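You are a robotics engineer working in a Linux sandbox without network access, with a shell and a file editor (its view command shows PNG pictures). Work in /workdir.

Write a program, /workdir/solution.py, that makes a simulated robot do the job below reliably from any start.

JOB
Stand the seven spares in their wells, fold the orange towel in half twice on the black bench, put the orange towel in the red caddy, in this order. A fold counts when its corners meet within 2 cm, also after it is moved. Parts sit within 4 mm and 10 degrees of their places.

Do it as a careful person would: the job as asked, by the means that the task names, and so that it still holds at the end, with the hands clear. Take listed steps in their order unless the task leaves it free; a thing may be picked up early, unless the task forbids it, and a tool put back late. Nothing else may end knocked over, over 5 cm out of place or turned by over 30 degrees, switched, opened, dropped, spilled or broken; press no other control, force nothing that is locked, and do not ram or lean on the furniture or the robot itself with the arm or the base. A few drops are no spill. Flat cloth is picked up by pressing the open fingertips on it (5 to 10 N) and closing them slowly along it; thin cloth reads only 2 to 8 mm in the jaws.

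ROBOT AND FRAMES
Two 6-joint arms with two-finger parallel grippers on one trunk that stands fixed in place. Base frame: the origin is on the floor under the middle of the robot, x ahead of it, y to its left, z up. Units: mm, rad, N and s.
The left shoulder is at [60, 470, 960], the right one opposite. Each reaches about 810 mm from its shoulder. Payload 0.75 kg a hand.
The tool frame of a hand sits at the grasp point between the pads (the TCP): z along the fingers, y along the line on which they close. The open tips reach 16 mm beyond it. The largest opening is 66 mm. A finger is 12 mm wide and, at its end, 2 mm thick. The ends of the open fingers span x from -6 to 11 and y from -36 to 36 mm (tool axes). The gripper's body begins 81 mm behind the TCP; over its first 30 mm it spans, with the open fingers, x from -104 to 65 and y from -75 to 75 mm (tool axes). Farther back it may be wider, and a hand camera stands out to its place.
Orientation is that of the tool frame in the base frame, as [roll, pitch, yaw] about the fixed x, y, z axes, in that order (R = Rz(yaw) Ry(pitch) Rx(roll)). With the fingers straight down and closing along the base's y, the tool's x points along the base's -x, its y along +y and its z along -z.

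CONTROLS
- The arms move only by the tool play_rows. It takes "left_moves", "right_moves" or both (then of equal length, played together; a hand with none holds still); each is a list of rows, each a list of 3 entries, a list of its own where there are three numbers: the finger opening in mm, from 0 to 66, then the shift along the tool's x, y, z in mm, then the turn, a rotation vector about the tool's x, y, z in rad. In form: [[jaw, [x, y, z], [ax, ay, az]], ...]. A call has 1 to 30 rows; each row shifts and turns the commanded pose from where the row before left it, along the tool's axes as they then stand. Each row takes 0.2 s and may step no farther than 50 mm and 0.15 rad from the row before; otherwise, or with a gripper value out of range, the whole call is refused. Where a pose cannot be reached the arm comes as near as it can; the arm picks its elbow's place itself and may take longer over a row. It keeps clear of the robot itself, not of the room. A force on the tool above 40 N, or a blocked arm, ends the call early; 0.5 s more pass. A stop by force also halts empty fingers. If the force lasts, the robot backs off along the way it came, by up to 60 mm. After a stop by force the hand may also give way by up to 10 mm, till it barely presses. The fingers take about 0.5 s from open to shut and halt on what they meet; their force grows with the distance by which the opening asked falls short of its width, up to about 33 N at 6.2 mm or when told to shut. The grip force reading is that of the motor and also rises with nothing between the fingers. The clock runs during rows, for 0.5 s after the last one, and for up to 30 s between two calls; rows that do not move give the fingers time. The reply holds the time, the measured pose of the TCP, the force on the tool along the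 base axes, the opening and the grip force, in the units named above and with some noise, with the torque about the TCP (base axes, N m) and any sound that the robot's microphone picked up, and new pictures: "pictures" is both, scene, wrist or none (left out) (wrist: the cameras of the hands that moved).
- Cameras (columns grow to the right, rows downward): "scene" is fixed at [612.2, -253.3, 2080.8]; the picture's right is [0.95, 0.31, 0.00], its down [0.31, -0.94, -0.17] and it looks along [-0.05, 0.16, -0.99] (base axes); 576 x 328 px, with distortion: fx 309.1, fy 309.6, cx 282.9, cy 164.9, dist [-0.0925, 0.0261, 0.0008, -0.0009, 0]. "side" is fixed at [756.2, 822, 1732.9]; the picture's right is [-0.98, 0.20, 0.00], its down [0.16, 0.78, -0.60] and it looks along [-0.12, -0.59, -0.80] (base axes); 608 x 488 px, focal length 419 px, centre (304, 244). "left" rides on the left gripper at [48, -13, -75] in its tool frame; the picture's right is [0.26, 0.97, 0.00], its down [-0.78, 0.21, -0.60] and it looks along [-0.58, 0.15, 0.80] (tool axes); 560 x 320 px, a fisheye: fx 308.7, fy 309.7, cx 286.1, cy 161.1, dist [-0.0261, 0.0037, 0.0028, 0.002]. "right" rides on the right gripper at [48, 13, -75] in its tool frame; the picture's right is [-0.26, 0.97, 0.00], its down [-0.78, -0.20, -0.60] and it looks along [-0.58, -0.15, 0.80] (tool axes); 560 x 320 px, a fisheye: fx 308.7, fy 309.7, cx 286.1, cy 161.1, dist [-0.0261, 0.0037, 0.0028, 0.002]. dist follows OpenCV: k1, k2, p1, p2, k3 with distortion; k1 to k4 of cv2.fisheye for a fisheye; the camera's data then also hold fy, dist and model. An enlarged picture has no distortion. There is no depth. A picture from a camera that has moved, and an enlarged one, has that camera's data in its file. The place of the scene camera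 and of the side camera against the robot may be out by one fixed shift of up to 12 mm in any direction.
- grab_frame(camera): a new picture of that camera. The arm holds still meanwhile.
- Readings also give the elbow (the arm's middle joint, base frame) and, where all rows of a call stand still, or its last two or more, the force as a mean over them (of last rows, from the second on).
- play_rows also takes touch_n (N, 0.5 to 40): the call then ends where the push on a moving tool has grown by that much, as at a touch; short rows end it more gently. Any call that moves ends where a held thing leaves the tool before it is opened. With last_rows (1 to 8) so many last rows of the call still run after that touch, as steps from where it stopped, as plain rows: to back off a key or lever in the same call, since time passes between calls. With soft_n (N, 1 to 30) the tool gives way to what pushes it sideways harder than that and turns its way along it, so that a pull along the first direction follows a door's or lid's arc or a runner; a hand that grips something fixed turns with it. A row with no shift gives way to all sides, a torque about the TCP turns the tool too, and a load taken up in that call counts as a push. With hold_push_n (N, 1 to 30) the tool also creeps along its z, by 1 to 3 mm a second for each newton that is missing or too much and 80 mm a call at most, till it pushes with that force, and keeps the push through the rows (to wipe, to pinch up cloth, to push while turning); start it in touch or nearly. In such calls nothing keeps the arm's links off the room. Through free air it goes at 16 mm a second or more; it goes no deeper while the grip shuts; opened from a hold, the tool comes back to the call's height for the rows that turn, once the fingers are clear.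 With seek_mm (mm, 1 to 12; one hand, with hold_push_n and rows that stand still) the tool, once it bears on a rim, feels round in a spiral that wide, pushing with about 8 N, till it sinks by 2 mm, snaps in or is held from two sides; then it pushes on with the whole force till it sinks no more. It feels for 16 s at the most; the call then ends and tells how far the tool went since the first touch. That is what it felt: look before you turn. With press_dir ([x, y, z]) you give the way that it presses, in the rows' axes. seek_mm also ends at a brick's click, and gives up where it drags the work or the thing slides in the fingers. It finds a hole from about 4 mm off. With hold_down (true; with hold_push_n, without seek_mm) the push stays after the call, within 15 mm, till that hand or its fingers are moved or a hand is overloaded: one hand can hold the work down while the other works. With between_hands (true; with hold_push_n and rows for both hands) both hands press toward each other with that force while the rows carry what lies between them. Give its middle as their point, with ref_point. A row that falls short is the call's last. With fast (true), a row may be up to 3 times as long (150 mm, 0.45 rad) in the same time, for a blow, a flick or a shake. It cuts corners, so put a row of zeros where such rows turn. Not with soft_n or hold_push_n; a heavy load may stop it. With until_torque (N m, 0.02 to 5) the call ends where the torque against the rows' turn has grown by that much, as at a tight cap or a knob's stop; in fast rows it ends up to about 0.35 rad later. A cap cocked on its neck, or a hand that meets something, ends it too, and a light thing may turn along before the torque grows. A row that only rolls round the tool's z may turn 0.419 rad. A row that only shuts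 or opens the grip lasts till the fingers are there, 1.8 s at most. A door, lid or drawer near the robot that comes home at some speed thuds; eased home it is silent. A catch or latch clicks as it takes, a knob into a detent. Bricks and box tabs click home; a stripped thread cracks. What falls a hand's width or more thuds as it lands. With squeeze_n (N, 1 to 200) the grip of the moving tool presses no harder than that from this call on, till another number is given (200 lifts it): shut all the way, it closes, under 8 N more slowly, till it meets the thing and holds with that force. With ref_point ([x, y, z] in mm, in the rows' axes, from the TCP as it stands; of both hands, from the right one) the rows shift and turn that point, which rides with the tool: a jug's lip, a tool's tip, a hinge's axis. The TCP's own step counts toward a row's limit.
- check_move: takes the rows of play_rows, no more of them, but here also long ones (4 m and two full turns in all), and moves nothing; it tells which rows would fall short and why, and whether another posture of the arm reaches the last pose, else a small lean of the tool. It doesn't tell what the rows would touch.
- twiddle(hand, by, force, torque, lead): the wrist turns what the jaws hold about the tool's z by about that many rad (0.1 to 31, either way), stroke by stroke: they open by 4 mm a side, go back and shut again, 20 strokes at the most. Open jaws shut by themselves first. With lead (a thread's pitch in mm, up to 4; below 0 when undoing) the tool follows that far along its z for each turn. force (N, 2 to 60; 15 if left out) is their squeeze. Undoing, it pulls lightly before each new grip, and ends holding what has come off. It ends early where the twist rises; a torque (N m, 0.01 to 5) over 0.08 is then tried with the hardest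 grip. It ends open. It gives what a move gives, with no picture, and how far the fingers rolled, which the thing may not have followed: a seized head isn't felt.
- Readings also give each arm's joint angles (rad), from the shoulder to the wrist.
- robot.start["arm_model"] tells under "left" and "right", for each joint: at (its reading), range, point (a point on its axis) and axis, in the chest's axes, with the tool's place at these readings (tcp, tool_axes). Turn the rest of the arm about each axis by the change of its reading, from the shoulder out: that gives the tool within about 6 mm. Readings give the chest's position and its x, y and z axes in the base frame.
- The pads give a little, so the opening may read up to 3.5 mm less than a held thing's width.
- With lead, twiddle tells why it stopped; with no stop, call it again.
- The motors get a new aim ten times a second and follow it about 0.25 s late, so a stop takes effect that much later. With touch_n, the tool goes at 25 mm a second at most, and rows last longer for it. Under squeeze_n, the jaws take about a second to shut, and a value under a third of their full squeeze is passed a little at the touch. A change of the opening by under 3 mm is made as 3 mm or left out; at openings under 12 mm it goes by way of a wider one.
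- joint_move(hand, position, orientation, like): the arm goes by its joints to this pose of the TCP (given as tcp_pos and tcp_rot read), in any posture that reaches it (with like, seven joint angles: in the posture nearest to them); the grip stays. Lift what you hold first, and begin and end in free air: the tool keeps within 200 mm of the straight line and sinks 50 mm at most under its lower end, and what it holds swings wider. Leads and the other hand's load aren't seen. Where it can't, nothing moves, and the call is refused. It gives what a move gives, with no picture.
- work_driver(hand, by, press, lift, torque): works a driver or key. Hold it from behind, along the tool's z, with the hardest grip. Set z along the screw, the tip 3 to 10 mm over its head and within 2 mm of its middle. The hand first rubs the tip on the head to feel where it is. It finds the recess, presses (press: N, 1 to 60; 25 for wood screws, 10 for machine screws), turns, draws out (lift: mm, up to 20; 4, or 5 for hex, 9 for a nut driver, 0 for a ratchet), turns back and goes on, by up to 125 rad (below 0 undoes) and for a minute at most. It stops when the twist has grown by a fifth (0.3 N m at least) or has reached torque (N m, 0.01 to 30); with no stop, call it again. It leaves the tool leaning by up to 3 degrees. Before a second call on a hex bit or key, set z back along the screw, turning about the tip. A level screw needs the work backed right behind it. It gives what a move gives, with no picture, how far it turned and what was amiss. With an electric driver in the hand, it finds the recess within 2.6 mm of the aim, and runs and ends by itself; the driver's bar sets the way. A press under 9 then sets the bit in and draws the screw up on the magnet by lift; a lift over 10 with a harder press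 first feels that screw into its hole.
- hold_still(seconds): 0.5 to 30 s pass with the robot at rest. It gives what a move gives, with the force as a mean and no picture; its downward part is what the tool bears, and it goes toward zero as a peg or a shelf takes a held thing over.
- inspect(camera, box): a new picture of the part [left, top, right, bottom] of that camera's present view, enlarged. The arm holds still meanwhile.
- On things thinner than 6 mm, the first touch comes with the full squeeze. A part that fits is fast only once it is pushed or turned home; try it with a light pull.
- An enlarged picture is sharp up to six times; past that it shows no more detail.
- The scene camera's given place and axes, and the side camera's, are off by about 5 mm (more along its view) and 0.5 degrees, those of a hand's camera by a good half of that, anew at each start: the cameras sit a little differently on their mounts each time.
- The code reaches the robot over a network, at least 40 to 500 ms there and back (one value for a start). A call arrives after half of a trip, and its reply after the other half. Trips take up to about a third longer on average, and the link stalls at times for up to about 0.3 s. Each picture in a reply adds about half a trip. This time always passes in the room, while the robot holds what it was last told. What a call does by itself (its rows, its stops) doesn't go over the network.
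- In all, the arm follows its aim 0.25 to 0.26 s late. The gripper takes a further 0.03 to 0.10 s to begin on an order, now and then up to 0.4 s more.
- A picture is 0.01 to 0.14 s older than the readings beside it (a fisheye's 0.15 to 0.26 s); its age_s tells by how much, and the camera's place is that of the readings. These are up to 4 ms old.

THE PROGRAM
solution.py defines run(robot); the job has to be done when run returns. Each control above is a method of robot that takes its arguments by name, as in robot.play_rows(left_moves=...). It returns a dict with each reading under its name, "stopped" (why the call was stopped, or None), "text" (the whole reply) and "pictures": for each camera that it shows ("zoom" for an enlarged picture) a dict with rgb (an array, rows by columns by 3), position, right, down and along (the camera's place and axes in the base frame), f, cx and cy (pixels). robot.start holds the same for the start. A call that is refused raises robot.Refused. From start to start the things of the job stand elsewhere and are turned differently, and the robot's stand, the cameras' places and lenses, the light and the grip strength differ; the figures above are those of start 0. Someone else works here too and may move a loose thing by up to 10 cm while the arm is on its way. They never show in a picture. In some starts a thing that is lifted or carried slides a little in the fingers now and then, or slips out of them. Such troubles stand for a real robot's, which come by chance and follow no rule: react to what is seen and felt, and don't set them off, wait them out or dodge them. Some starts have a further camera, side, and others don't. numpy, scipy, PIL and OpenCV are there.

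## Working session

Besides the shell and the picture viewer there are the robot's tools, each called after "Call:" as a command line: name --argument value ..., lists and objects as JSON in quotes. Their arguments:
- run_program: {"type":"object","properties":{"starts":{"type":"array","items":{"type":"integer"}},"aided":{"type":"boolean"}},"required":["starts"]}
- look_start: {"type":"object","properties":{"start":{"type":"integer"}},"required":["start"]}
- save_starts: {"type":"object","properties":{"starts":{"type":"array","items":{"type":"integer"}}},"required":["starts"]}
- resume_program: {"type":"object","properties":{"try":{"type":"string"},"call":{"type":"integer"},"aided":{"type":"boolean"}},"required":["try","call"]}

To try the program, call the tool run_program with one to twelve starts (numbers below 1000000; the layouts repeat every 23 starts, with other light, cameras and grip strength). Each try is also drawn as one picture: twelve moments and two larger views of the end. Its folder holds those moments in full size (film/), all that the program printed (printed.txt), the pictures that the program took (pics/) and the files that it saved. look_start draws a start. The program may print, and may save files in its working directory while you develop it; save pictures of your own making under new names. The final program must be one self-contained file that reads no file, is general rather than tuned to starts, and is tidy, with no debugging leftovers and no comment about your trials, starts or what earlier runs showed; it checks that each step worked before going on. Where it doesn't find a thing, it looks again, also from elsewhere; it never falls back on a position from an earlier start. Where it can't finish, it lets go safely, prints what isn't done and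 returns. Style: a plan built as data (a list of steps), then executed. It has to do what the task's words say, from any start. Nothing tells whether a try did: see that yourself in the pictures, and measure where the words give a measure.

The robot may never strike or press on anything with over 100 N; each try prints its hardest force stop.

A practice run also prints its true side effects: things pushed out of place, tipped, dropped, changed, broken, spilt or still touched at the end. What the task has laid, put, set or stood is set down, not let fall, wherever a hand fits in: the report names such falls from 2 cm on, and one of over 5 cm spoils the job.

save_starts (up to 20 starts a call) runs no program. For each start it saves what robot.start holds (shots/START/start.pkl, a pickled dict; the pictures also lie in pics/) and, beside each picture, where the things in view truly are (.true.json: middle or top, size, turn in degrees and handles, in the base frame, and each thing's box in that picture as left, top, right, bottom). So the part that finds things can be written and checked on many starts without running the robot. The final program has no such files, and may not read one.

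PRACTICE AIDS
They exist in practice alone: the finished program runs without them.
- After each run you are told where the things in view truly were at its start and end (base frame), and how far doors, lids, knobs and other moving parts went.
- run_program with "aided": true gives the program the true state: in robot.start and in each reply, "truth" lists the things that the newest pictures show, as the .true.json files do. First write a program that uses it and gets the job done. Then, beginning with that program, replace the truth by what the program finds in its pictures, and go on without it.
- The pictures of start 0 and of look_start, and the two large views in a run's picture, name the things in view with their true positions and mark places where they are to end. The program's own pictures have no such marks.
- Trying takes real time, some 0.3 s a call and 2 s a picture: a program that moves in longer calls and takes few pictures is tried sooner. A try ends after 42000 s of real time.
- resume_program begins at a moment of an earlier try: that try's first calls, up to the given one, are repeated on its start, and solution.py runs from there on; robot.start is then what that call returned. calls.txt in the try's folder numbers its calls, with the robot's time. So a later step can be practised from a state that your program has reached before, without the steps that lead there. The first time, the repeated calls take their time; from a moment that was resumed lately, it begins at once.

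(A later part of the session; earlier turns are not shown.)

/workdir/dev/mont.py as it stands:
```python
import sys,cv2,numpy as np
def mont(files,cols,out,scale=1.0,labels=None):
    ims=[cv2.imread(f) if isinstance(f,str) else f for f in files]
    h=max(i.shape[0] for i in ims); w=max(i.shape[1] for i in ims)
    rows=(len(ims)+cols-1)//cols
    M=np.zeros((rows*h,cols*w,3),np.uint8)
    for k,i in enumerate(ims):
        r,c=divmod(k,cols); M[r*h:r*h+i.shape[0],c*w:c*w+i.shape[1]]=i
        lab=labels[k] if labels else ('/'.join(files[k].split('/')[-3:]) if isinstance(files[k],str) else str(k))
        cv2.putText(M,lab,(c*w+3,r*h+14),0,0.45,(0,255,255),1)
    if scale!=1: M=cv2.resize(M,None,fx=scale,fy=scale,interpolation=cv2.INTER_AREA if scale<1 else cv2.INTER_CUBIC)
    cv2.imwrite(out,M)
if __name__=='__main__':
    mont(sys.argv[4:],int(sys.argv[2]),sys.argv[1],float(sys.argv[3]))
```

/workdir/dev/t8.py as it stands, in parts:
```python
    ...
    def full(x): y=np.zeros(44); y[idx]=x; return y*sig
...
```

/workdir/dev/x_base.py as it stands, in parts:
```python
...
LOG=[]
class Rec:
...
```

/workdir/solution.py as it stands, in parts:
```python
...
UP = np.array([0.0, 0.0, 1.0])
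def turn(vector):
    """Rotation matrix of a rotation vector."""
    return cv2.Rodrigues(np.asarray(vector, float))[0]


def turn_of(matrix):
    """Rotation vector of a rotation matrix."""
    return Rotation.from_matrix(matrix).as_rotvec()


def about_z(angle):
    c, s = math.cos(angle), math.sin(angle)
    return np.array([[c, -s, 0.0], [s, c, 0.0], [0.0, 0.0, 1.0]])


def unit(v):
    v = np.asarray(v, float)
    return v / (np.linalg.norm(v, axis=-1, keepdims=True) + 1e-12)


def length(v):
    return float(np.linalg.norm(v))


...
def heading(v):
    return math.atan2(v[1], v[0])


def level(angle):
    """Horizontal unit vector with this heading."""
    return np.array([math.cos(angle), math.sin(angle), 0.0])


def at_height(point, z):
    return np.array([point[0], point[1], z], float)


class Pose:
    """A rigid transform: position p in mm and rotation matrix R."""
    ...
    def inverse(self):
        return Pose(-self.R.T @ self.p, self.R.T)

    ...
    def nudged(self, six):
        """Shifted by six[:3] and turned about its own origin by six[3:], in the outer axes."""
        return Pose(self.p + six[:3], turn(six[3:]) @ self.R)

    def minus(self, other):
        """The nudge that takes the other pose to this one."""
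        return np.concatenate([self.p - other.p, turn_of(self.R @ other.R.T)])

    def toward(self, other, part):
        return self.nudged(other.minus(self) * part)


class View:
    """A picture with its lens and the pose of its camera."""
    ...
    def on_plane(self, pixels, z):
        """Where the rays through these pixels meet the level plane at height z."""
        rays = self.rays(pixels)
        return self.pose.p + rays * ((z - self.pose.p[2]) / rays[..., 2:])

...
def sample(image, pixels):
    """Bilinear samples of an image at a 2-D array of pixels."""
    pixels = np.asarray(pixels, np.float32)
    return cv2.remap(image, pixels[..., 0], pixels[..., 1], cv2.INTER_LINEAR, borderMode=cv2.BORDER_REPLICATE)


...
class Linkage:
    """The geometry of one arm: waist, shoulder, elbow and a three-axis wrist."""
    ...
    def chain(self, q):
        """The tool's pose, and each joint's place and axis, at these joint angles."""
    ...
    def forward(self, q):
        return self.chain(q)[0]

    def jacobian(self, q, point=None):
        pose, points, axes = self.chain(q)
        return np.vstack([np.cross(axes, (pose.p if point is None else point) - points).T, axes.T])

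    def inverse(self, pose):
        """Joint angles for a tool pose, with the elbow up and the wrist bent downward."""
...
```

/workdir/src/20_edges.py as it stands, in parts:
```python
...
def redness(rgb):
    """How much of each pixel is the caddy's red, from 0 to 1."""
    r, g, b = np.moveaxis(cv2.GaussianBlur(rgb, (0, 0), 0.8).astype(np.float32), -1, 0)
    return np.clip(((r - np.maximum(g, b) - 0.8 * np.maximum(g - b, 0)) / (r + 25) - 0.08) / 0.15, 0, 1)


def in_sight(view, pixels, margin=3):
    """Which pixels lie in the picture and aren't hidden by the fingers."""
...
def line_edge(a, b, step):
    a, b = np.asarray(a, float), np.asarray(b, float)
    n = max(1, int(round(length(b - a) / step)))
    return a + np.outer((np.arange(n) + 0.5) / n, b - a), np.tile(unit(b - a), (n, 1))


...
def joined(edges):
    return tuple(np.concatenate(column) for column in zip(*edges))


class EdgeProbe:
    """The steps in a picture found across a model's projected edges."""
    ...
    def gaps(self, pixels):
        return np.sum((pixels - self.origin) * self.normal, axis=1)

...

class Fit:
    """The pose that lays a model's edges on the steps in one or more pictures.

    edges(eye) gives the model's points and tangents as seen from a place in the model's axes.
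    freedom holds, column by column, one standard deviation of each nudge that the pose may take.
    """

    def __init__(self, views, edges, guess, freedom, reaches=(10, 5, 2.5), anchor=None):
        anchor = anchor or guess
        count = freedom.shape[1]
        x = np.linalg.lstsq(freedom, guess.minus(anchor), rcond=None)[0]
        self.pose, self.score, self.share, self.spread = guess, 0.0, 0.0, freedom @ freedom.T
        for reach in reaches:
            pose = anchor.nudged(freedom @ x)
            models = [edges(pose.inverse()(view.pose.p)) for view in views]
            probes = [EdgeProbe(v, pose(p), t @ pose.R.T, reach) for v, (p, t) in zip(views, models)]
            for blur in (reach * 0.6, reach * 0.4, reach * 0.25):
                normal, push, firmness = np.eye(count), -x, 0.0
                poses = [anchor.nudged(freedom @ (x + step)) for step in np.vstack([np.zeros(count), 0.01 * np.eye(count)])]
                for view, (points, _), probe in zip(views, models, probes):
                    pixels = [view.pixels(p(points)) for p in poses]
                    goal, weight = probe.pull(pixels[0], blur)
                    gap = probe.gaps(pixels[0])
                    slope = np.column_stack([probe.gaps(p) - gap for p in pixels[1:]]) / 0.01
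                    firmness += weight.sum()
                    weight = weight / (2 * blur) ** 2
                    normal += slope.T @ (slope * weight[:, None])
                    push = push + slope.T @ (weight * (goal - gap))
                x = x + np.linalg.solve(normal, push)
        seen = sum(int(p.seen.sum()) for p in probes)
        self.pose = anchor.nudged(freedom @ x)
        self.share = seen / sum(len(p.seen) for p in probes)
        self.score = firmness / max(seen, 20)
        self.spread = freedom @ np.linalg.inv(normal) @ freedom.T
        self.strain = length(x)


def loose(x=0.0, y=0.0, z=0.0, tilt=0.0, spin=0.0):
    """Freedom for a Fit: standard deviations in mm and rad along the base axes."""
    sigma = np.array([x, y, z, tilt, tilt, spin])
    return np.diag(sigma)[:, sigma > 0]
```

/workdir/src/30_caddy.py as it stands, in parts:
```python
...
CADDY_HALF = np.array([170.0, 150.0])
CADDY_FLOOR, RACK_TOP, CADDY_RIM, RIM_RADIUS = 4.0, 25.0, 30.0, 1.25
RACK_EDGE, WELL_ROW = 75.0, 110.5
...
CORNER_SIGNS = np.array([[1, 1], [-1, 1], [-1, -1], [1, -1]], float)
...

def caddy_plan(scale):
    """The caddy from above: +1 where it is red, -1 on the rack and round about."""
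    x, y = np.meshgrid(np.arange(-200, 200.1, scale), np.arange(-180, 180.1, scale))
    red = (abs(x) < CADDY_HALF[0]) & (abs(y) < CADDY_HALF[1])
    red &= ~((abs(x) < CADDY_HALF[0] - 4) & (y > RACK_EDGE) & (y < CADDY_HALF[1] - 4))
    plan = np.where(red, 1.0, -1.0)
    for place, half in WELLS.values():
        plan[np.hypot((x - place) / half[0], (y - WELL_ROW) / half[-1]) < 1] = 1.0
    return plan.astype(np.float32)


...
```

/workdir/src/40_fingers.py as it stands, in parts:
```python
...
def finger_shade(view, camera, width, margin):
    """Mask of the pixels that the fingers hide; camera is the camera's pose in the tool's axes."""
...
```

```bash
cd /workdir; cat runs/007*/printed.txt
```

```text
0 [ 2.1 31.7  1.4  0.5  2.4  2.2] [4.1, 1.3, -1.0]
3 [ 2.5 32.2  3.3  6.1  3.2  3.1] [3.0, 1.0, -0.5]
6 [ 3.  31.5 12.4  6.7  2.4  3.2] [2.0, 0.8, -0.6]
9 [ 6.  31.2 13.5  6.1 15.5  8.2] [-0.1, 0.5, -1.0]
12 [ 8.1 31.2 13.8 11.3 12.8 11.1] [1.6, 0.3, -0.1]
15 [13.1 31.8 17.4 12.7 12.5 15.4] [2.6, 1.3, -0.2]
18 [13.9 31.4 21.3 18.2 15.7 17.6] [1.8, 1.1, 0.4]
21 [15.5 31.4 24.7 20.6 18.  20. ] [1.6, -0.4, 0.6]
24 [18.9 34.3 24.5 26.9 27.1 23.4] [0.1, -0.9, 0.9]
27 [22.2 33.5 36.8 28.4 24.  23.7] [-1.0, -0.3, 1.0]
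30 [27.8 34.4 36.3 26.8 28.  31.7] [0.3, -0.3, 1.1]
28 [27.8 36.3 36.4 27.5 31.4 31.3] [-1.4, -1.8, 0.7]
26 [27.9 36.4 36.3 25.2 27.9 30.5] [-0.4, -0.5, 1.2]
24 [27.1 35.6 38.  25.6 25.6 29.5] [-0.3, 0.1, 0.3]
22 [27.9 35.1 38.8 21.5 22.9 30.1] [-0.6, 0.3, 0.3]
20 [25.3 36.3 33.  20.7 26.5 29. ] [-0.4, 0.2, -0.4]
18 [25.1 36.  27.9 16.5 16.9 28.2] [0.1, 0.7, -1.2]
16 [24.3 36.6 23.5 15.6 23.4 29.6] [-3.2, -2.3, -0.5]
14 [21.7 35.4 24.3 11.  15.4 21.3] [-1.3, 0.6, -0.6]
12 [17.2 36.8 18.7 13.3 19.6 17.9] [-2.9, -0.5, -1.4]
10 [17.6 36.1 20.1  9.5 12.8 18. ] [-1.7, -0.8, -0.3]
8 [15.3 36.  19.2  8.3  7.6 17.4] [0.2, 0.9, -1.4]
6 [11.2 36.7 17.9  6.1  9.1 14.3] [0.5, 0.5, -0.8]
4 [11.  36.8 12.   2.8  5.1 13.8] [1.3, 0.8, -2.1]
2 [ 8.  36.8 12.4  3.2  5.6 12.5] [-0.4, 0.7, -1.6]
0 [ 6.9 33.1 11.6 -0.3  4.8  5.9] [1.5, 0.9, -1.4]
-2 [ 5.1 30.1 12.1 -3.4  1.9  5.6] [0.6, 0.8, -1.0]
-4 [ 2.3 29.6  7.2 -4.1  1.9  0.2] [1.2, 0.5, -2.2]
-6 [-1.1 26.1  5.  -2.7 -0.8 -3.6] [0.6, 0.8, -2.8]
-8 [-1.  25.   3.4 -6.7 -0.9 -1.7] [-0.4, -0.1, -1.8]
-10 [-6.1 25.5 -5.4 -8.8 -0.6 -5.9] [1.1, 0.4, -2.7]
-12 [ -8.6  22.7  -4.7 -10.2  -5.7  -7.6] [0.4, 0.0, -1.4]
-10 [ -8.6  23.1  -6.1 -10.7 -10.   -7.3] [2.8, 1.1, -1.0]
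-8 [ -8.8  23.3  -7.3  -4.7  -7.3 -10.2] [3.7, 1.4, -1.4]
-6 [-8.3 23.2 -5.7 -5.3 -3.  -9.6] [4.5, 1.2, -0.7]
-4 [-8.4 22.5 -3.6 -4.8 -3.5 -9.9] [2.3, 1.5, 0.1]
-2 [-8.3 22.   4.9  0.7 -6.  -7.2] [1.7, 0.5, -0.5]
0 [-6.2 21.8  5.1 -1.2 -5.3 -4.1] [1.4, 0.0, 0.3]
2 [-4.  20.4  6.2 -1.7  0.9 -1.8] [0.1, -0.4, -0.5]
4 [-3.4 21.9  5.3  6.4  3.5 -0.8] [0.7, 0.3, 1.1]
6 [ 1.4 22.4  4.7  5.7 17.4  5.2] [-3.8, -1.8, 0.0]
8 [ 3.3 22.5  4.1  6.3 12.2  6.8] [0.3, 0.6, 0.8]
10 [ 5.7 22.2  6.1  4.9 12.2  9.8] [0.2, 0.1, 0.3]
12 [ 5.5 21.9 11.2 14.5 10.8  9.3] [0.9, -0.4, 1.8]
dither 1 10 40 [ 5.2 36.3  4.4  5.2 11.8  4. ] [ 0.9 26.3  5.8  0.4  3.5 -1.1] [-1.1, 0.4, -0.6]
dither 1 10 -40 [-6.4  9.4  1.4 -4.2 -1.2 -6.2] [-2.5 16.5  6.  -0.1  1.   1. ] [1.1, 0.6, 1.0]
dither 1 20 40 [ 7.3 36.4  7.2  0.9  7.6  8. ] [ 1.5 20.1  6.4 -4.  -1.2  4.8] [0.5, 0.2, 0.6]
dither 1 20 -40 [-11.2   1.7   9.    0.3  -1.9  -7.8] [-1.1 24.4  8.8 -1.6  1.1  0.9] [1.4, 0.2, -0.8]
Traceback (most recent call last):
  File "solution.py", line 272, in run
    q,d=play([q0+A/1000*(1-i/n)*(-1)**i for i in range(n) for _ in range(per)]+[q0]); print('dither',per,A,st,q1,q,d['right_contact_force'])
        ~~~~^^^^^^^^^^^^^^^^^^^^^^^^^^^^^^^^^^^^^^^^^^^^^^^^^^^^^^^^^^^^^^^^^^^^^^^^
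  File "solution.py", line 264, in play
    d=r.play_rows(right_moves=rows); return (K.inverse(rpose(d,'right'))-q0)*1000,d
  File "solution.py", line 221, in g
    t=time.time(); d=f(**k); o=s.strip(d); o['wall']=time.time()-t; LOG.append((n,k,o))
                     ~^^^^^
Refused: row 2 steps farther than a row can; nothing moved
```

```bash
cd /workdir; python3 - <<'E'
s=open('src/20_edges.py').read()
a=s.index('class Fit')
s=s[:a]+'''class Fit:
    """The pose that lays a model's edges on the steps in a picture.

    edges(eye) gives the model's points and tangents as seen from a place in the model's axes.
    freedom holds, column by column, one standard deviation of each nudge that the anchor may take.
    """

    PROBE = np.array([0.01, 0.01, 0.01, 1e-4, 1e-4, 1e-4])

    def __init__(self, view, edges, anchor, freedom, reaches=(8, 4, 2.5), guess=None):
        x = np.linalg.lstsq(freedom, (guess or anchor).minus(anchor), rcond=None)[0]
        for reach in reaches:
            pose = anchor.nudged(freedom @ x)
            points, tangents = edges(pose.inverse()(view.pose.p))
            probe = EdgeProbe(view, pose(points), tangents @ pose.R.T, reach)
            for blur in (reach * 0.6, reach * 0.4, reach * 0.3):
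                pose = anchor.nudged(freedom @ x)
                pixels = view.pixels(pose(points))
                goal, weight = probe.pull(pixels, blur)
                gap = probe.gaps(pixels)
                slope = np.column_stack([probe.gaps(view.pixels(pose.nudged(step)(points))) - gap
                                         for step in np.diag(self.PROBE)]) / self.PROBE
                firm = slope.T * weight / (2 * blur) ** 2
                self.firmness, self.push = firm @ slope, firm @ (goal - gap)
                normal = np.eye(len(x)) + freedom.T @ self.firmness @ freedom
                step = np.linalg.solve(normal, freedom.T @ self.push - x)
                x = x + step
        self.view, self.pose = view, anchor.nudged(freedom @ x)
        self.push = self.push - self.firmness @ freedom @ step
        self.share = float(probe.seen.mean())
        self.score = float(weight.sum() / max(probe.seen.sum(), 20))
        self.spread = freedom @ np.linalg.inv(normal) @ freedom.T
        self.strain = length(x)


def loose(x=0.0, y=0.0, z=0.0, tilt=0.0, spin=0.0):
    """Freedom for a Fit: standard deviations in mm and rad along the base axes."""
    sigma = np.array([x, y, z, tilt, tilt, spin])
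    return np.diag(sigma)[:, sigma > 0]


def best_nudge(view, image, points, weights, anchor, freedom, rounds=6, count=400):
    """Random search for the pose at which the weighted samples of an image at a model's points sum highest."""
    random = np.random.default_rng(0)
    arms, size = points @ anchor.R.T, freedom.shape[1]
    mean, root = np.zeros(size), 1.3 * np.eye(size)
    for _ in range(rounds):
        x = mean + random.standard_normal((count, size)) @ root.T
        x[0] = mean
        six = x @ freedom.T
        moved = anchor.p + six[:, None, :3] + arms @ Rotation.from_rotvec(six[:, 3:]).as_matrix().transpose(0, 2, 1)
        pixels = view.pixels(moved)
        score = (sample(image, pixels) * in_sight(view, pixels)) @ weights - 0.002 * np.sum(x * x, axis=1)
        elite = x[np.argsort(-score)[:count // 12]]
        mean, root = elite.mean(axis=0), np.linalg.cholesky(1.3 * np.cov(elite.T) + 1e-6 * np.eye(size))
    return anchor.nudged(freedom @ mean)


'''
open('src/20_edges.py','w').write(s)
s=open('src/30_caddy.py').read()
a=s.index('def caddy_plan')
s=s[:a]+'''def caddy_patches(eye):
    """Points on both sides of the borders of the caddy's red, with weights: positive on the red."""
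    patches = []

    def add(a, b, weight):
        points = line_edge(a, b, 16)[0]
        patches.append((points, np.full(len(points), weight)))

    for gap in (4, 14):
        for i in range(4):
            a, b = CORNER_SIGNS[i - 1], CORNER_SIGNS[i]
            outward = (a + b) / 2
            near = (eye[:2] - a * CADDY_HALF) @ outward > 0
            add(*[at_height(c * CADDY_HALF + gap * outward, 0 if near else CADDY_RIM) for c in (a, b)], -1.0)
            if outward[1] <= 0:
                ends = [np.minimum(c * (CADDY_HALF - gap), [np.inf, RACK_EDGE - 30]) for c in (a, b)]
                add(*[at_height(end, CADDY_RIM) for end in ends], 1.0)
        for y, z, weight in ((RACK_EDGE + gap, RACK_TOP, -1.0),
                             (RACK_EDGE - gap, CADDY_FLOOR if eye[1] < RACK_EDGE else RACK_TOP, 1.0)):
            add([-160, y, z], [160, y, z], weight)
    points, weights = joined(patches)
    return points, weights / len(weights)


def fit_caddy(view, anchor, freedom):
    """The best fit of the caddy within this freedom; the row of wells repeats, so shifts along it are tried."""
    best = Fit(view, caddy_edges, anchor, freedom, (8, 4, 2.5, 2))
    if best.score < 0.6:
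        patches = caddy_patches(anchor.inverse()(view.pose.p))
        rough = best_nudge(view, redness(view.rgb) * 2 - 1, *patches, anchor, freedom)
        for shift in (0, -7, 7, -14, 14):
            fit = Fit(view, caddy_edges, anchor, freedom, (12, 8, 5, 3, 2), rough * Pose([shift, 0, 0]))
            best = max(best, fit, key=lambda f: f.score)
            if best.score >= 0.6:
                break
    return best


def spot_caddy(view):
    """Rough poses of the caddy in an overview, best first; its apparent size gives its height."""
    red = redness(view.rgb)
    count, labels, stats, _ = cv2.connectedComponentsWithStats(
        cv2.morphologyEx((red > 0.5).astype(np.uint8), cv2.MORPH_OPEN, np.ones((5, 5))))
    tray = (2 * CADDY_HALF[0], CADDY_HALF[1] + RACK_EDGE)
    found = []
    for label in 1 + np.argsort(-stats[1:, cv2.CC_STAT_AREA])[:4]:
        spots = view.on_plane(np.argwhere(labels == label)[:, ::-1], view.pose.p[2] - 1000)
        middle, sides, angle = cv2.minAreaRect(spots[:, :2].astype(np.float32))
        if min(sides) < 60:
            continue
        along = math.radians(angle + 90 * (sides[0] < sides[1]))
        centre = view.pose.p + (at_height(middle, view.pose.p[2] - 1000) - view.pose.p) * tray[0] / max(sides)
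        for flip in (0, math.pi):
            guess = Pose(centre, about_z(along + flip)) * Pose([0, CADDY_HALF[1] - tray[1] / 2, -CADDY_RIM])
            found.append(fit_caddy(view, guess, loose(25, 25, 60, spin=0.05)))
    return [fit.pose for fit in sorted(found, key=lambda f: -f.score)]


'''
open('src/30_caddy.py','w').write(s)
E
cat > src/60_survey.py <<'E'
# ---------------------------------------------------------------- calibration

def carried(lever):
    """Maps a nudge about one point to the same motion about a point that lies lever away."""
    shift = np.eye(6)
    shift[:3, 3:] = np.cross(np.eye(3), lever).T
    return shift


def in_axes(R):
    return np.kron(np.eye(2), R)


class Survey:
    """Joint least-squares estimate of the joints' offsets, the cameras' mounts, the bench's height and the landmarks."""

    JITTER = np.diag([0.35, 0.35, 0.35, 0.002, 0.002, 0.002]) ** 2

    def __init__(self, links):
        self.links, self.blocks, self.sightings = links, {}, []
        self.mean, self.sigma, self.x = np.zeros(0), np.zeros(0), np.zeros(0)
        self.spread = np.zeros((0, 0))
        for hand in links:
            self.declare(("joints", hand), np.zeros(6), [0.02, 0.02, 0.02, 0.05, 0.04, 0.05])
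            self.declare(("mount", hand), np.zeros(6), [2.5, 2.5, 3.0, 0.006, 0.006, 0.006])
        self.declare(("mount", "scene"), np.zeros(6), [9, 9, 14, 0.01, 0.01, 0.01])

    def declare(self, key, mean, sigma):
        self.blocks[key] = slice(len(self.x), len(self.x) + len(mean))
        self.mean, self.x = np.append(self.mean, mean), np.append(self.x, mean)
        self.sigma = np.append(self.sigma, sigma)
        self.spread = block_diag(self.spread, np.diag(np.square(sigma)))

    def __getitem__(self, key):
        return self.x[self.blocks[key]]

    @property
    def bench(self):
        return float(self["bench"][0])

    def new_landmark(self, pose, sigma=30.0):
        """Registers a thing that stands on the bench and returns its key."""
        if "bench" not in self.blocks:
            self.declare("bench", [pose.p[2]], [60.0])
        key = ("landmark", len(self.blocks))
        self.declare(key, [pose.p[0], pose.p[1], heading(pose.R[:, 0])], [sigma, sigma, 0.2])
        return key

    def landmark(self, key):
        x, y, angle = self[key]
        return Pose([x, y, self.bench], about_z(angle))

    def camera(self, source):
        """The true pose of the camera that took a picture, and how the unknowns nudge it."""
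        name, q, given = source
        mount = given.nudged(self["mount", name])
        if q is None:
            return mount, {("mount", name): np.eye(6)}
        q = q + self["joints", name]
        tool = self.links[name].forward(q)
        pose = tool * mount
        return pose, {("mount", name): in_axes(tool.R), ("joints", name): self.links[name].jacobian(q, pose.p)}

    def slope(self, source, point, key=None):
        """How the unknowns nudge a thing at this point against the camera."""
        camera, nudges = self.camera(source)
        slope = np.zeros((6, len(self.x)))
        for block, nudge in nudges.items():
            slope[:, self.blocks[block]] = -carried(point - camera.p) @ nudge
        slope[2, self.blocks["bench"]] = 1
        if key:
            slope[[0, 1, 5], self.blocks[key]] = np.eye(3)
        return slope

    def jitter(self, view, point):
        shift = carried(point - view.pose.p)
        return shift @ self.JITTER @ shift.T * (0.1 if view.source[1] is None else 1.0)

    def freedom(self, view, point, key=None, extra=None):
        """How far from its expected pose a thing may appear in this picture."""
        slope = self.slope(view.source, point, key)
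        spread = 2 * (slope @ self.spread @ slope.T + self.jitter(view, point))
        return np.linalg.cholesky(spread if extra is None else spread + extra @ extra.T)

    def add(self, key, fit):
        """Takes in a sighting of a landmark and solves anew."""
        view, to_camera = fit.view, in_axes(fit.view.pose.R.T)
        soften = np.linalg.inv(np.eye(6) + fit.firmness @ self.jitter(view, fit.pose.p))
        self.sightings.append((key, view.source, view.pose.inverse() * fit.pose,
                               to_camera @ soften @ fit.firmness @ to_camera.T, to_camera @ soften @ fit.push))
        for _ in range(5):
            if self.improve() < 0.02:
                break
        view.pose = self.camera(view.source)[0]

    def improve(self):
        normal, push = np.diag(self.sigma ** -2.0), (self.mean - self.x) / self.sigma ** 2
        for sighting in self.sightings:
            key, source, seen, firmness, pull = sighting
            camera, thing = self.camera(source)[0], self.landmark(key)
            slope = in_axes(camera.R.T) @ self.slope(source, thing.p, key)
            pull = pull - firmness @ (camera.inverse() * thing).minus(seen)
            misfit = pull @ np.linalg.solve(firmness + np.diag([1e-3] * 3 + [10.0] * 3), pull)
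            weight = 1.0 if sighting is self.sightings[-1] else 1 / (1 + misfit / 30)
            normal += weight * slope.T @ firmness @ slope
            push += weight * slope.T @ pull
        self.spread = np.linalg.inv(normal)
        step = self.spread @ push
        self.x = self.x + step
        return float(np.max(np.abs(step) / self.sigma))


E
cat > src/70_rig.py <<'E'
# ---------------------------------------------------------------- moving and looking

HANDS = ("left", "right")
OPEN = 66.0
FINGERS_DOWN = np.diag([-1.0, 1.0, -1.0])
STICTION = np.array([0.004, 0.008, 0.005, 0.0, 0.001, 0.004])  # rad by which a joint trails its command


class Unfinished(Exception):
    """A step that can't be completed."""


def hand_axes(facing, lean=(0.0, 0.0, 0.0)):
    """Fingers down with the camera looking along the heading facing, then leaned so that the tips swing along lean."""
    return turn(np.cross(lean, UP)) @ about_z(facing) @ FINGERS_DOWN


class Arm:
    """One arm's state. Poses are true ones, save aim, which is the pose last commanded."""

    def __init__(self, name, link, survey):
        self.name, self.link, self.survey = name, link, survey
        self.jaw, self.aim = OPEN, None
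        self.trim = np.zeros(6)

    def read(self, reply):
        self.read_pose = Pose(reply[self.name + "_tcp_pos"],
                              Rotation.from_euler("xyz", reply[self.name + "_tcp_rot"]).as_matrix())
        self.q = self.link.inverse(self.read_pose)
        self.width = reply[self.name + "_width"]
        self.force = np.array(reply.get(self.name + "_mean force", reply[self.name + "_contact_force"]))

    @property
    def offsets(self):
        return self.survey["joints", self.name]

    @property
    def pose(self):
        return self.link.forward(self.q + self.offsets)

    def droop(self, q):
        """By how much the joints hang below their command."""
        out = length((self.link.chain(q)[1][4] - self.link.shoulder)[:2])
        return np.array([0.0, 0.003 + 0.02 * out / 1000, 0.009 * math.sin(q[1] + q[2]), 0.0, 0.0, 0.0])

    def command(self, pose):
        q = self.link.inverse(pose) - self.offsets
        return q - self.droop(q)

    @property
    def goal(self):
        """The true pose that the present command asks for."""
        q = self.link.inverse(self.aim) - self.trim
        return self.link.forward(q + self.droop(q) + self.offsets)

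    def forget_aim(self, droop=1.0):
        self.aim, self.trim = self.link.forward(self.q - droop * self.droop(self.q)), np.zeros(6)

    def ease(self, *poses):
        return min(self.link.ease(pose) for pose in poses)

    def outward(self, point):
        return unit(at_height(np.asarray(point) - self.link.shoulder, 0))

    def polar(self, pose):
        """A pose as bearing, radius and height round the waist, with the hand's lean and spin against that bearing."""
        away = pose.p - self.link.shoulder
        R = about_z(-heading(away)) @ pose.R
        axis = np.cross(-UP, R[:, 2])
        swing = unit(axis) * math.atan2(length(axis), -R[2, 2])
        return np.array([heading(away), length(away[:2]), pose.p[2], swing[0], swing[1],
                         heading(-(turn(-swing) @ R)[:, 0])])

    def from_polar(self, polar):
        bearing, radius, z, swing_x, swing_y, spin = polar
        return Pose(at_height(self.link.shoulder + radius * level(bearing), z),
                    about_z(bearing) @ turn([swing_x, swing_y, 0]) @ about_z(spin) @ FINGERS_DOWN)

    def line_to(self, end):
        start = self.goal
        return lambda s: start.toward(end, s)

    def swing_to(self, end):
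        start, end = self.polar(self.goal), self.polar(end)
        return lambda s: self.from_polar(start + s * (end - start))

    def rest_pose(self):
        """Folded over the robot's own stand, out of the overhead camera's way."""
        return self.from_polar([-math.copysign(1.45, self.link.shoulder[1]), 230, self.link.shoulder[2] + 70, 0, 0, 0])


class Rig:
    """The robot's controls, in calibrated terms."""

    def __init__(self, robot):
        self.robot, start = robot, robot.start
        links = {hand: Linkage(start["arm_model"][hand], start["chest position"]) for hand in HANDS}
        self.survey = Survey(links)
        self.arms = [Arm(hand, links[hand], self.survey) for hand in HANDS]
        self.lenses = {name: View(picture) for name, picture in start["pictures"].items()}
        self.read(start)
        for arm in self.arms:
            arm.aim = arm.read_pose
            arm.mount = arm.read_pose.inverse() * self.lenses[arm.name].pose

    def read(self, reply):
        self.reply = reply
        for arm in self.arms:
            arm.read(reply)

    def play(self, commands, jaws=None, **options):
        """Plays lists of joint commands, one list per arm; returns why they were stopped, or None."""
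        count = len(next(iter(commands.values())))
        for first in range(0, count, 30):
            moves = {}
            for arm, joints in commands.items():
                rows = moves[arm.name + "_moves"] = []
                for i in range(first, min(first + 30, count)):
                    aim = arm.aim if joints[i] is None else arm.link.forward(joints[i])
                    step, arm.aim = arm.aim.inverse() * aim, aim
                    arm.jaw = arm.jaw if jaws is None else float(np.clip(jaws[i], 0, OPEN))
                    rows.append([arm.jaw, np.round(step.p, 4).tolist(), np.round(turn_of(step.R), 6).tolist()])
            self.read(self.robot.play_rows(**moves, **options))
            if self.reply["stopped"] or "hold_push_n" in options:
                for arm in commands:
                    arm.forget_aim()
            if self.reply["stopped"]:
                return self.reply["stopped"]
        return None

    def follow(self, paths, speed=200.0, rest=1, **options):
        """Moves arms together along paths, each a function from 0..1 to true poses, easing in and out."""
        marks = np.linspace(0, 1, 41)
        cost = np.full(40, 1e-6)
        for path in paths.values():
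            poses = [path(s) for s in marks]
            steps = np.array([b.minus(a) for a, b in zip(poses, poses[1:])])
            cost = np.maximum.reduce([cost, np.linalg.norm(steps[:, :3], axis=1) / (0.2 * speed),
                                      np.linalg.norm(steps[:, 3:], axis=1) / min(0.125, speed / 1000)])
        total = np.append(0, np.cumsum(cost))
        count = int(math.ceil(total[-1])) + 2
        pace = np.minimum(1, np.minimum(np.arange(count) + 1, count - np.arange(count)) / 3)
        stations = np.interp(np.cumsum(pace) / pace.sum() * total[-1], total, marks)
        commands = {}
        for arm, path in paths.items():
            before, commands[arm] = arm.command(path(0)), []
            for s in stations:
                q = arm.command(path(s))
                arm.trim, before = np.clip(arm.trim + 2 * (q - before), -STICTION, STICTION), q
                commands[arm].append(q + arm.trim)
            commands[arm] += [None] * rest
        return self.play(commands, **options)

    def line(self, arm, pose, speed=120.0, **options):
        return self.follow({arm: arm.line_to(pose)}, speed, **options)

    def swing(self, arm, pose, speed=210.0, **options):
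        return self.follow({arm: arm.swing_to(pose)}, speed, **options)

    def settle(self, goals, within=1.5, tries=4):
        """Corrects the commands till each arm stands at its goal."""
        for _ in range(tries):
            errors = {arm: goal.minus(arm.pose) for arm, goal in goals.items()}
            paths = {arm: arm.line_to(arm.goal.nudged(0.8 * error)) for arm, error in errors.items()
                     if length(error * [1, 1, 0.5, 40, 40, 40]) > within}
            if not paths or self.follow(paths, 60.0):
                return

    def grip(self, arms, jaw, rows=3, **options):
        return self.play({arm: [None] * rows for arm in arms}, [jaw] * rows, **options)

    def park(self, *arms):
        """Draws arms up and in, then round to their rest."""
        arms = [arm for arm in arms if length(arm.pose.p - arm.rest_pose().p) > 40]
        if not arms:
            return
        tucked = {arm: arm.from_polar([arm.polar(arm.goal)[0], *arm.polar(arm.rest_pose())[1:]]) for arm in arms}
        self.follow({arm: arm.swing_to(tucked[arm]) for arm in arms}, 210.0, rest=0)
        self.follow({arm: arm.swing_to(arm.rest_pose()) for arm in arms}, 210.0)

    def calibrated(self, view, arm):
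        """Gives a picture its camera's true pose and, for a hand's camera, the fingers' shade."""
        view.source = (arm.name, arm.q, arm.mount) if arm else ("scene", None, self.lenses["scene"].pose)
        view.pose = self.survey.camera(view.source)[0]
        if arm:
            view.hidden = finger_shade(view, arm.pose.inverse() * view.pose, arm.width, 2.5)
        return view

    def look(self, arm=None):
        """A new picture from an arm's camera, or from the overhead one."""
        name = arm.name if arm else "scene"
        reply = self.robot.grab_frame(camera=name)
        return self.with_pose(View(reply["pictures"][name]), arm)

    def with_pose(self, view, arm):
        if arm:
            arm.q = arm.link.inverse(view.pose * arm.mount.inverse())
        return self.calibrated(view, arm)

    def zoom(self, points, arm=None, margin=15.0):
        """An enlarged picture that takes in these points."""
        name = arm.name if arm else "scene"
        wide = self.calibrated(copy.copy(self.lenses[name]), arm)
        pixels = wide.pixels(np.atleast_2d(points))
        pad = margin * wide.focal[0] / length(np.mean(np.atleast_2d(points), axis=0) - wide.pose.p)
        middle = np.clip((pixels.min(axis=0) + pixels.max(axis=0)) / 2, 0, wide.size)
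        half = np.maximum(np.ptp(pixels, axis=0) / 2 + pad, wide.size / 12)
        box = np.concatenate([np.maximum(middle - half, 0), np.minimum(middle + half, wide.size)])
        reply = self.robot.inspect(camera=name, box=[int(round(v)) for v in box])
        return self.with_pose(View(reply["pictures"]["zoom"]), arm)


E
cat > src/00_head.py <<'E'
import copy
import itertools
import math

import cv2
import numpy as np
from scipy import ndimage
from scipy.linalg import block_diag
from scipy.optimize import least_squares, linear_sum_assignment
from scipy.spatial.transform import Rotation

E
cat > src/80_scene.py <<'E'
# ---------------------------------------------------------------- the workplace

class Workplace:
    """What is known of the bench and the things on it."""

    def __init__(self, robot):
        self.rig = Rig(robot)
        self.survey, self.arms = self.rig.survey, self.rig.arms
        self.caddy_key = None

    @property
    def bench(self):
        return self.survey.bench

    @property
    def caddy(self):
        return self.survey.landmark(self.caddy_key)


def caddy_corners(pose):
    return pose(np.column_stack([CORNER_SIGNS * CADDY_HALF, np.full(4, CADDY_RIM / 2)]))


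def find_caddy(work):
    """Finds the caddy, and by it the bench's height, from overhead."""
    rig = work.rig
    for _ in range(3):
        rig.park(*work.arms)
        for rough in spot_caddy(rig.look())[:3]:
            view = rig.zoom(caddy_corners(rough), margin=30)
            ray = np.append(unit(rough.p - view.pose.p), np.zeros(3))
            fit = fit_caddy(view, rough, np.column_stack([loose(6, 6, 0, 0.01, 0.03), 40 * ray]))
            if fit.score > 0.45:
                work.caddy_key = work.survey.new_landmark(fit.pose)
                work.survey.add(work.caddy_key, fit)
                return
    raise Unfinished("the red caddy was not found")


def sight_caddy(work, view):
    """Fits the caddy in a picture and, where that works, improves the calibration by it."""
    fit = fit_caddy(view, work.caddy, work.survey.freedom(view, work.caddy.p, work.caddy_key))
    good = fit.score > 0.45 and fit.share > 0.12 and fit.strain < 6
    note("caddy", view.source[0], fit.score, fit.share, fit.strain, good)
    if good:
        work.survey.add(work.caddy_key, fit)
    return good


def aimed(arm, eye, target, roll=0.0):
    """The tool pose that puts the hand's camera at eye with the target showing between the fingertips."""
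    sight = arm.mount.R @ unit([0.0, -0.2, 1.0])
    wanted = unit(target - eye)
    R = hand_axes(heading(wanted))
    axis = np.cross(R @ sight, wanted)
    R = turn(wanted * roll) @ turn(unit(axis) * math.asin(length(axis))) @ R
    return Pose(eye - R @ arm.mount.p, R)


def calibration_pose(work, arm, target, steepest):
    """The reachable view of a target that tells most about the arm, or else the one that looks down most steeply."""
    survey, bearing = work.survey, heading(target - arm.link.shoulder)
    best = (-np.inf, None)
    for swing, radius, height, roll in itertools.product(
            (-0.9, -0.45, 0, 0.45, 0.9), (220, 330, 440, 540), (230, 320, 410), (-0.7, 0, 0.7)):
        eye = at_height(arm.link.shoulder + radius * level(bearing + swing), work.bench + height)
        pose = aimed(arm, eye, target, roll)
        steepness = height / length(target - eye)
        if arm.ease(pose) < 0.1 or steepness < 0.38 or not in_free_air(work, arm, pose):
            continue
        slope = survey.slope((arm.name, arm.link.inverse(pose), arm.mount), eye)[:, :survey.blocks["mount", "scene"].start]
        spread = slope @ survey.spread[:slope.shape[1], :slope.shape[1]] @ slope.T
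        gain = np.linalg.slogdet(spread + survey.JITTER)[1] - length(target - eye) / 500
        best = max(best, (min(steepness, 0.85) - abs(roll) - abs(swing) if steepest else gain, pose), key=lambda b: b[0])
    return best[1]


def in_free_air(work, arm, pose):
    """Whether a hand at this pose is well clear of the bench's things, the robot's stand and the other arm's rest."""
    others = [other.rest_pose().p for other in work.arms if other is not arm]
    over_stand = pose.p[0] < 260 and abs(pose.p[1]) < 700
    return (pose.p[2] > work.bench + (200 if over_stand else 145) and length((pose.p - others[0])[:2]) > 330
            and length((pose.p - arm.link.shoulder)[:2]) > 200)


def calibrate(work, arm, views=7):
    """Looks at the caddy from several sides to learn the arm's joint offsets and its camera's mount."""
    rig, good = work.rig, 0
    for attempt in range(views + 4):
        target = work.caddy([0, 60 - 7 * attempt, RACK_TOP])
        rig.swing(arm, calibration_pose(work, arm, target, steepest=attempt == 0), rest=2)
        far = length(arm.pose.p - target) > 400
        good += sight_caddy(work, rig.zoom(caddy_corners(work.caddy), arm, 40 if good else 90) if far else rig.look(arm))
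        if good == views:
            return
    if good < 3:
        raise Unfinished(f"the {arm.name} hand's camera can't make out the caddy")


E
cat >> dev/x_base.py <<'E'
def fmt(a):
    if isinstance(a,Pose): return fmt(a.p)+fmt(np.degrees(Rotation.from_matrix(a.R).as_euler('xyz')))
    if isinstance(a,(float,np.floating)): return '%.2f'%a
    if isinstance(a,np.ndarray): return np.array2string(a,precision=1,suppress_small=True,max_line_width=200).replace('\n','')
    if isinstance(a,(list,tuple)): return '('+' '.join(fmt(x) for x in a)+')'
    return str(a)
def note(*a):
    n=sum(1 for x in LOG if x[0] not in('start','check_move'))
    NOTES.append('[%d] '%n+' '.join(fmt(x) for x in a))
NOTES=[]
def save():
    pickle.dump(LOG,open('log.pkl','wb')); open('notes.txt','w').write('\n'.join(NOTES)+'\n')
E
echo "def note(*a): print(*a)" >> dev/lib.py
cat > dev/x4.py <<'E'
def run(robot):
    r=Rec(robot)
    try:
        w=Workplace(r); S=w.survey
        find_caddy(w); note(w.caddy)
        for arm in w.arms[::-1]:
            if length(w.caddy.p-arm.link.shoulder)>1300: continue
            for k in range(2):
                calibrate(w,arm); note(w.caddy)
                for b in (('joints',arm.name),('mount',arm.name),('mount','scene')):
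                    u=np.full(6,57.3) if b[0]=='joints' else np.array([1,1,1,57.3,57.3,57.3])
                    note(b,(S[b]*u).round(2).tolist(),(np.sqrt(np.diag(S.spread))[S.blocks[b]]*u).round(2).tolist())
            w.rig.park(arm)
        note(time.process_time())
    finally: save()
E
cat > mk.sh <<'E'
#!/bin/bash
cd /workdir; cat src/*.py dev/x_base.py dev/$1 > solution.py; python3 -m py_compile solution.py
E
chmod +x mk.sh; ./mk.sh x4.py
```

```text
(no output)
```

Call:
run_program --starts '[4,16,21]' --aided true

```text
start 4: the program ran to its end; ended at 136 s after 64 calls; force stops 0; side effects: none; picture: runs/008_start4/film.png
truly, at the start (base frame, mm): grease pot middle [420.0, 323.0, 761.0], turned 46.0 degrees; small descaler bottle middle [289.0, 490.0, 779.0], turned 40.0 degrees; yellow thermostat carton middle [391.0, 439.0, 772.0], turned 123.0 degrees; drain valve middle [294.0, 571.0, 765.0], turned 87.0 degrees; anode rod middle [275.0, 391.0, 785.0], turned -94.0 degrees; sealant stick middle [702.0, 420.0, 773.0], turned -34.0 degrees; blue lamp carton middle [572.0, 433.0, 764.0], turned 19.0 degrees; orange towel middle [449.0, 48.0, 741.0], its own corners [[339.0, -162.0, 740.0], [591.0, -139.0, 742.0], [554.0, 257.0, 740.0], [311.0, 236.0, 740.0]], 97% lying open; black bench top [588.0, 26.0, 737.0], turned -89.0 degrees; red caddy top [459.0, -372.0, 741.0], turned -89.0 degrees; red caddy middle [459.0, -336.0, 752.0], turned -89.0 degrees
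truly, at the end (base frame, mm): grease pot middle [420.0, 323.0, 761.0], turned 46.0 degrees; small descaler bottle middle [289.0, 490.0, 779.0], turned 40.0 degrees; yellow thermostat carton middle [391.0, 439.0, 772.0], turned 123.0 degrees; drain valve middle [294.0, 571.0, 765.0], turned 87.0 degrees; anode rod middle [275.0, 391.0, 785.0], turned -94.0 degrees; sealant stick middle [702.0, 420.0, 773.0], turned -34.0 degrees; blue lamp carton middle [572.0, 433.0, 764.0], turned 19.0 degrees; orange towel middle [449.0, 48.0, 741.0], its own corners [[339.0, -162.0, 740.0], [591.0, -139.0, 742.0], [554.0, 257.0, 740.0], [311.0, 236.0, 740.0]], 97% lying open; black bench top [588.0, 26.0, 737.0], turned -89.0 degrees; red caddy top [459.0, -372.0, 741.0], turned -89.0 degrees

start 16: the program ran to its end; ended at 137 s after 66 calls; force stops 0; side effects: none; picture: runs/008_start16/film.png
truly, at the start (base frame, mm): grease pot middle [526.0, 411.0, 769.0], turned 21.0 degrees; small descaler bottle middle [477.0, 337.0, 787.0], turned 155.0 degrees; yellow thermostat carton middle [586.0, 277.0, 780.0], turned 13.0 degrees; drain valve middle [336.0, 286.0, 773.0], turned -19.0 degrees; anode rod middle [386.0, 355.0, 793.0], turned -59.0 degrees; sealant stick middle [493.0, 263.0, 781.0], turned -97.0 degrees; blue lamp carton middle [386.0, 251.0, 772.0], turned -53.0 degrees; orange towel middle [482.0, -49.0, 749.0], its own corners [[363.0, -254.0, 748.0], [616.0, -242.0, 750.0], [596.0, 156.0, 748.0], [352.0, 145.0, 748.0]], 97% lying open; black bench top [612.0, -85.0, 745.0], turned -94.0 degrees; red caddy top [450.0, -471.0, 749.0], turned -94.0 degrees
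truly, at the end (base frame, mm): grease pot middle [526.0, 411.0, 769.0], turned 21.0 degrees; small descaler bottle middle [477.0, 337.0, 787.0], turned 155.0 degrees; yellow thermostat carton middle [586.0, 277.0, 780.0], turned 13.0 degrees; drain valve middle [336.0, 286.0, 773.0], turned -19.0 degrees; anode rod middle [386.0, 355.0, 793.0], turned -59.0 degrees; sealant stick middle [493.0, 263.0, 781.0], turned -97.0 degrees; blue lamp carton middle [386.0, 251.0, 772.0], turned -53.0 degrees; orange towel middle [482.0, -49.0, 749.0], its own corners [[363.0, -254.0, 748.0], [616.0, -242.0, 750.0], [596.0, 156.0, 748.0], [352.0, 145.0, 748.0]], 97% lying open; black bench top [612.0, -85.0, 745.0], turned -94.0 degrees; red caddy top [450.0, -471.0, 749.0], turned -94.0 degrees

start 21: the program ran to its end; ended at 115 s after 38 calls; force stops 0; side effects: none; picture: runs/008_start21/film.png
truly, at the start (base frame, mm): grease pot middle [740.0, -719.0, 765.0], turned -93.0 degrees; small descaler bottle middle [846.0, -398.0, 783.0], turned -75.0 degrees; yellow thermostat carton middle [714.0, -605.0, 776.0], turned -38.0 degrees; drain valve middle [633.0, -463.0, 769.0], turned -102.0 degrees; anode rod middle [544.0, -411.0, 790.0], turned -165.0 degrees; sealant stick middle [799.0, -594.0, 777.0], turned -132.0 degrees; blue lamp carton middle [548.0, -491.0, 769.0], turned 73.0 degrees; orange towel middle [447.0, -698.0, 746.0], its own corners [[216.0, -754.0, 744.0], [398.0, -928.0, 746.0], [673.0, -639.0, 744.0], [497.0, -471.0, 744.0]], 97% lying open; black bench top [518.0, -836.0, 741.0], turned -138.0 degrees; red caddy top [134.0, -1003.0, 745.0], turned -138.0 degrees; red caddy middle [161.0, -978.0, 756.0],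 turned -138.0 degrees
truly, at the end (base frame, mm): grease pot middle [740.0, -719.0, 765.0], turned -93.0 degrees; small descaler bottle middle [846.0, -398.0, 783.0], turned -75.0 degrees; yellow thermostat carton middle [714.0, -605.0, 776.0], turned -38.0 degrees; drain valve middle [633.0, -463.0, 769.0], turned -102.0 degrees; anode rod middle [544.0, -411.0, 790.0], turned -165.0 degrees; sealant stick middle [799.0, -594.0, 777.0], turned -132.0 degrees; blue lamp carton middle [548.0, -491.0, 769.0], turned 73.0 degrees; orange towel middle [447.0, -698.0, 746.0], its own corners [[216.0, -754.0, 744.0], [398.0, -928.0, 746.0], [673.0, -639.0, 744.0], [497.0, -471.0, 744.0]], 97% lying open; black bench top [518.0, -836.0, 741.0], turned -138.0 degrees; red caddy top [134.0, -1003.0, 745.0], turned -138.0 degrees
```

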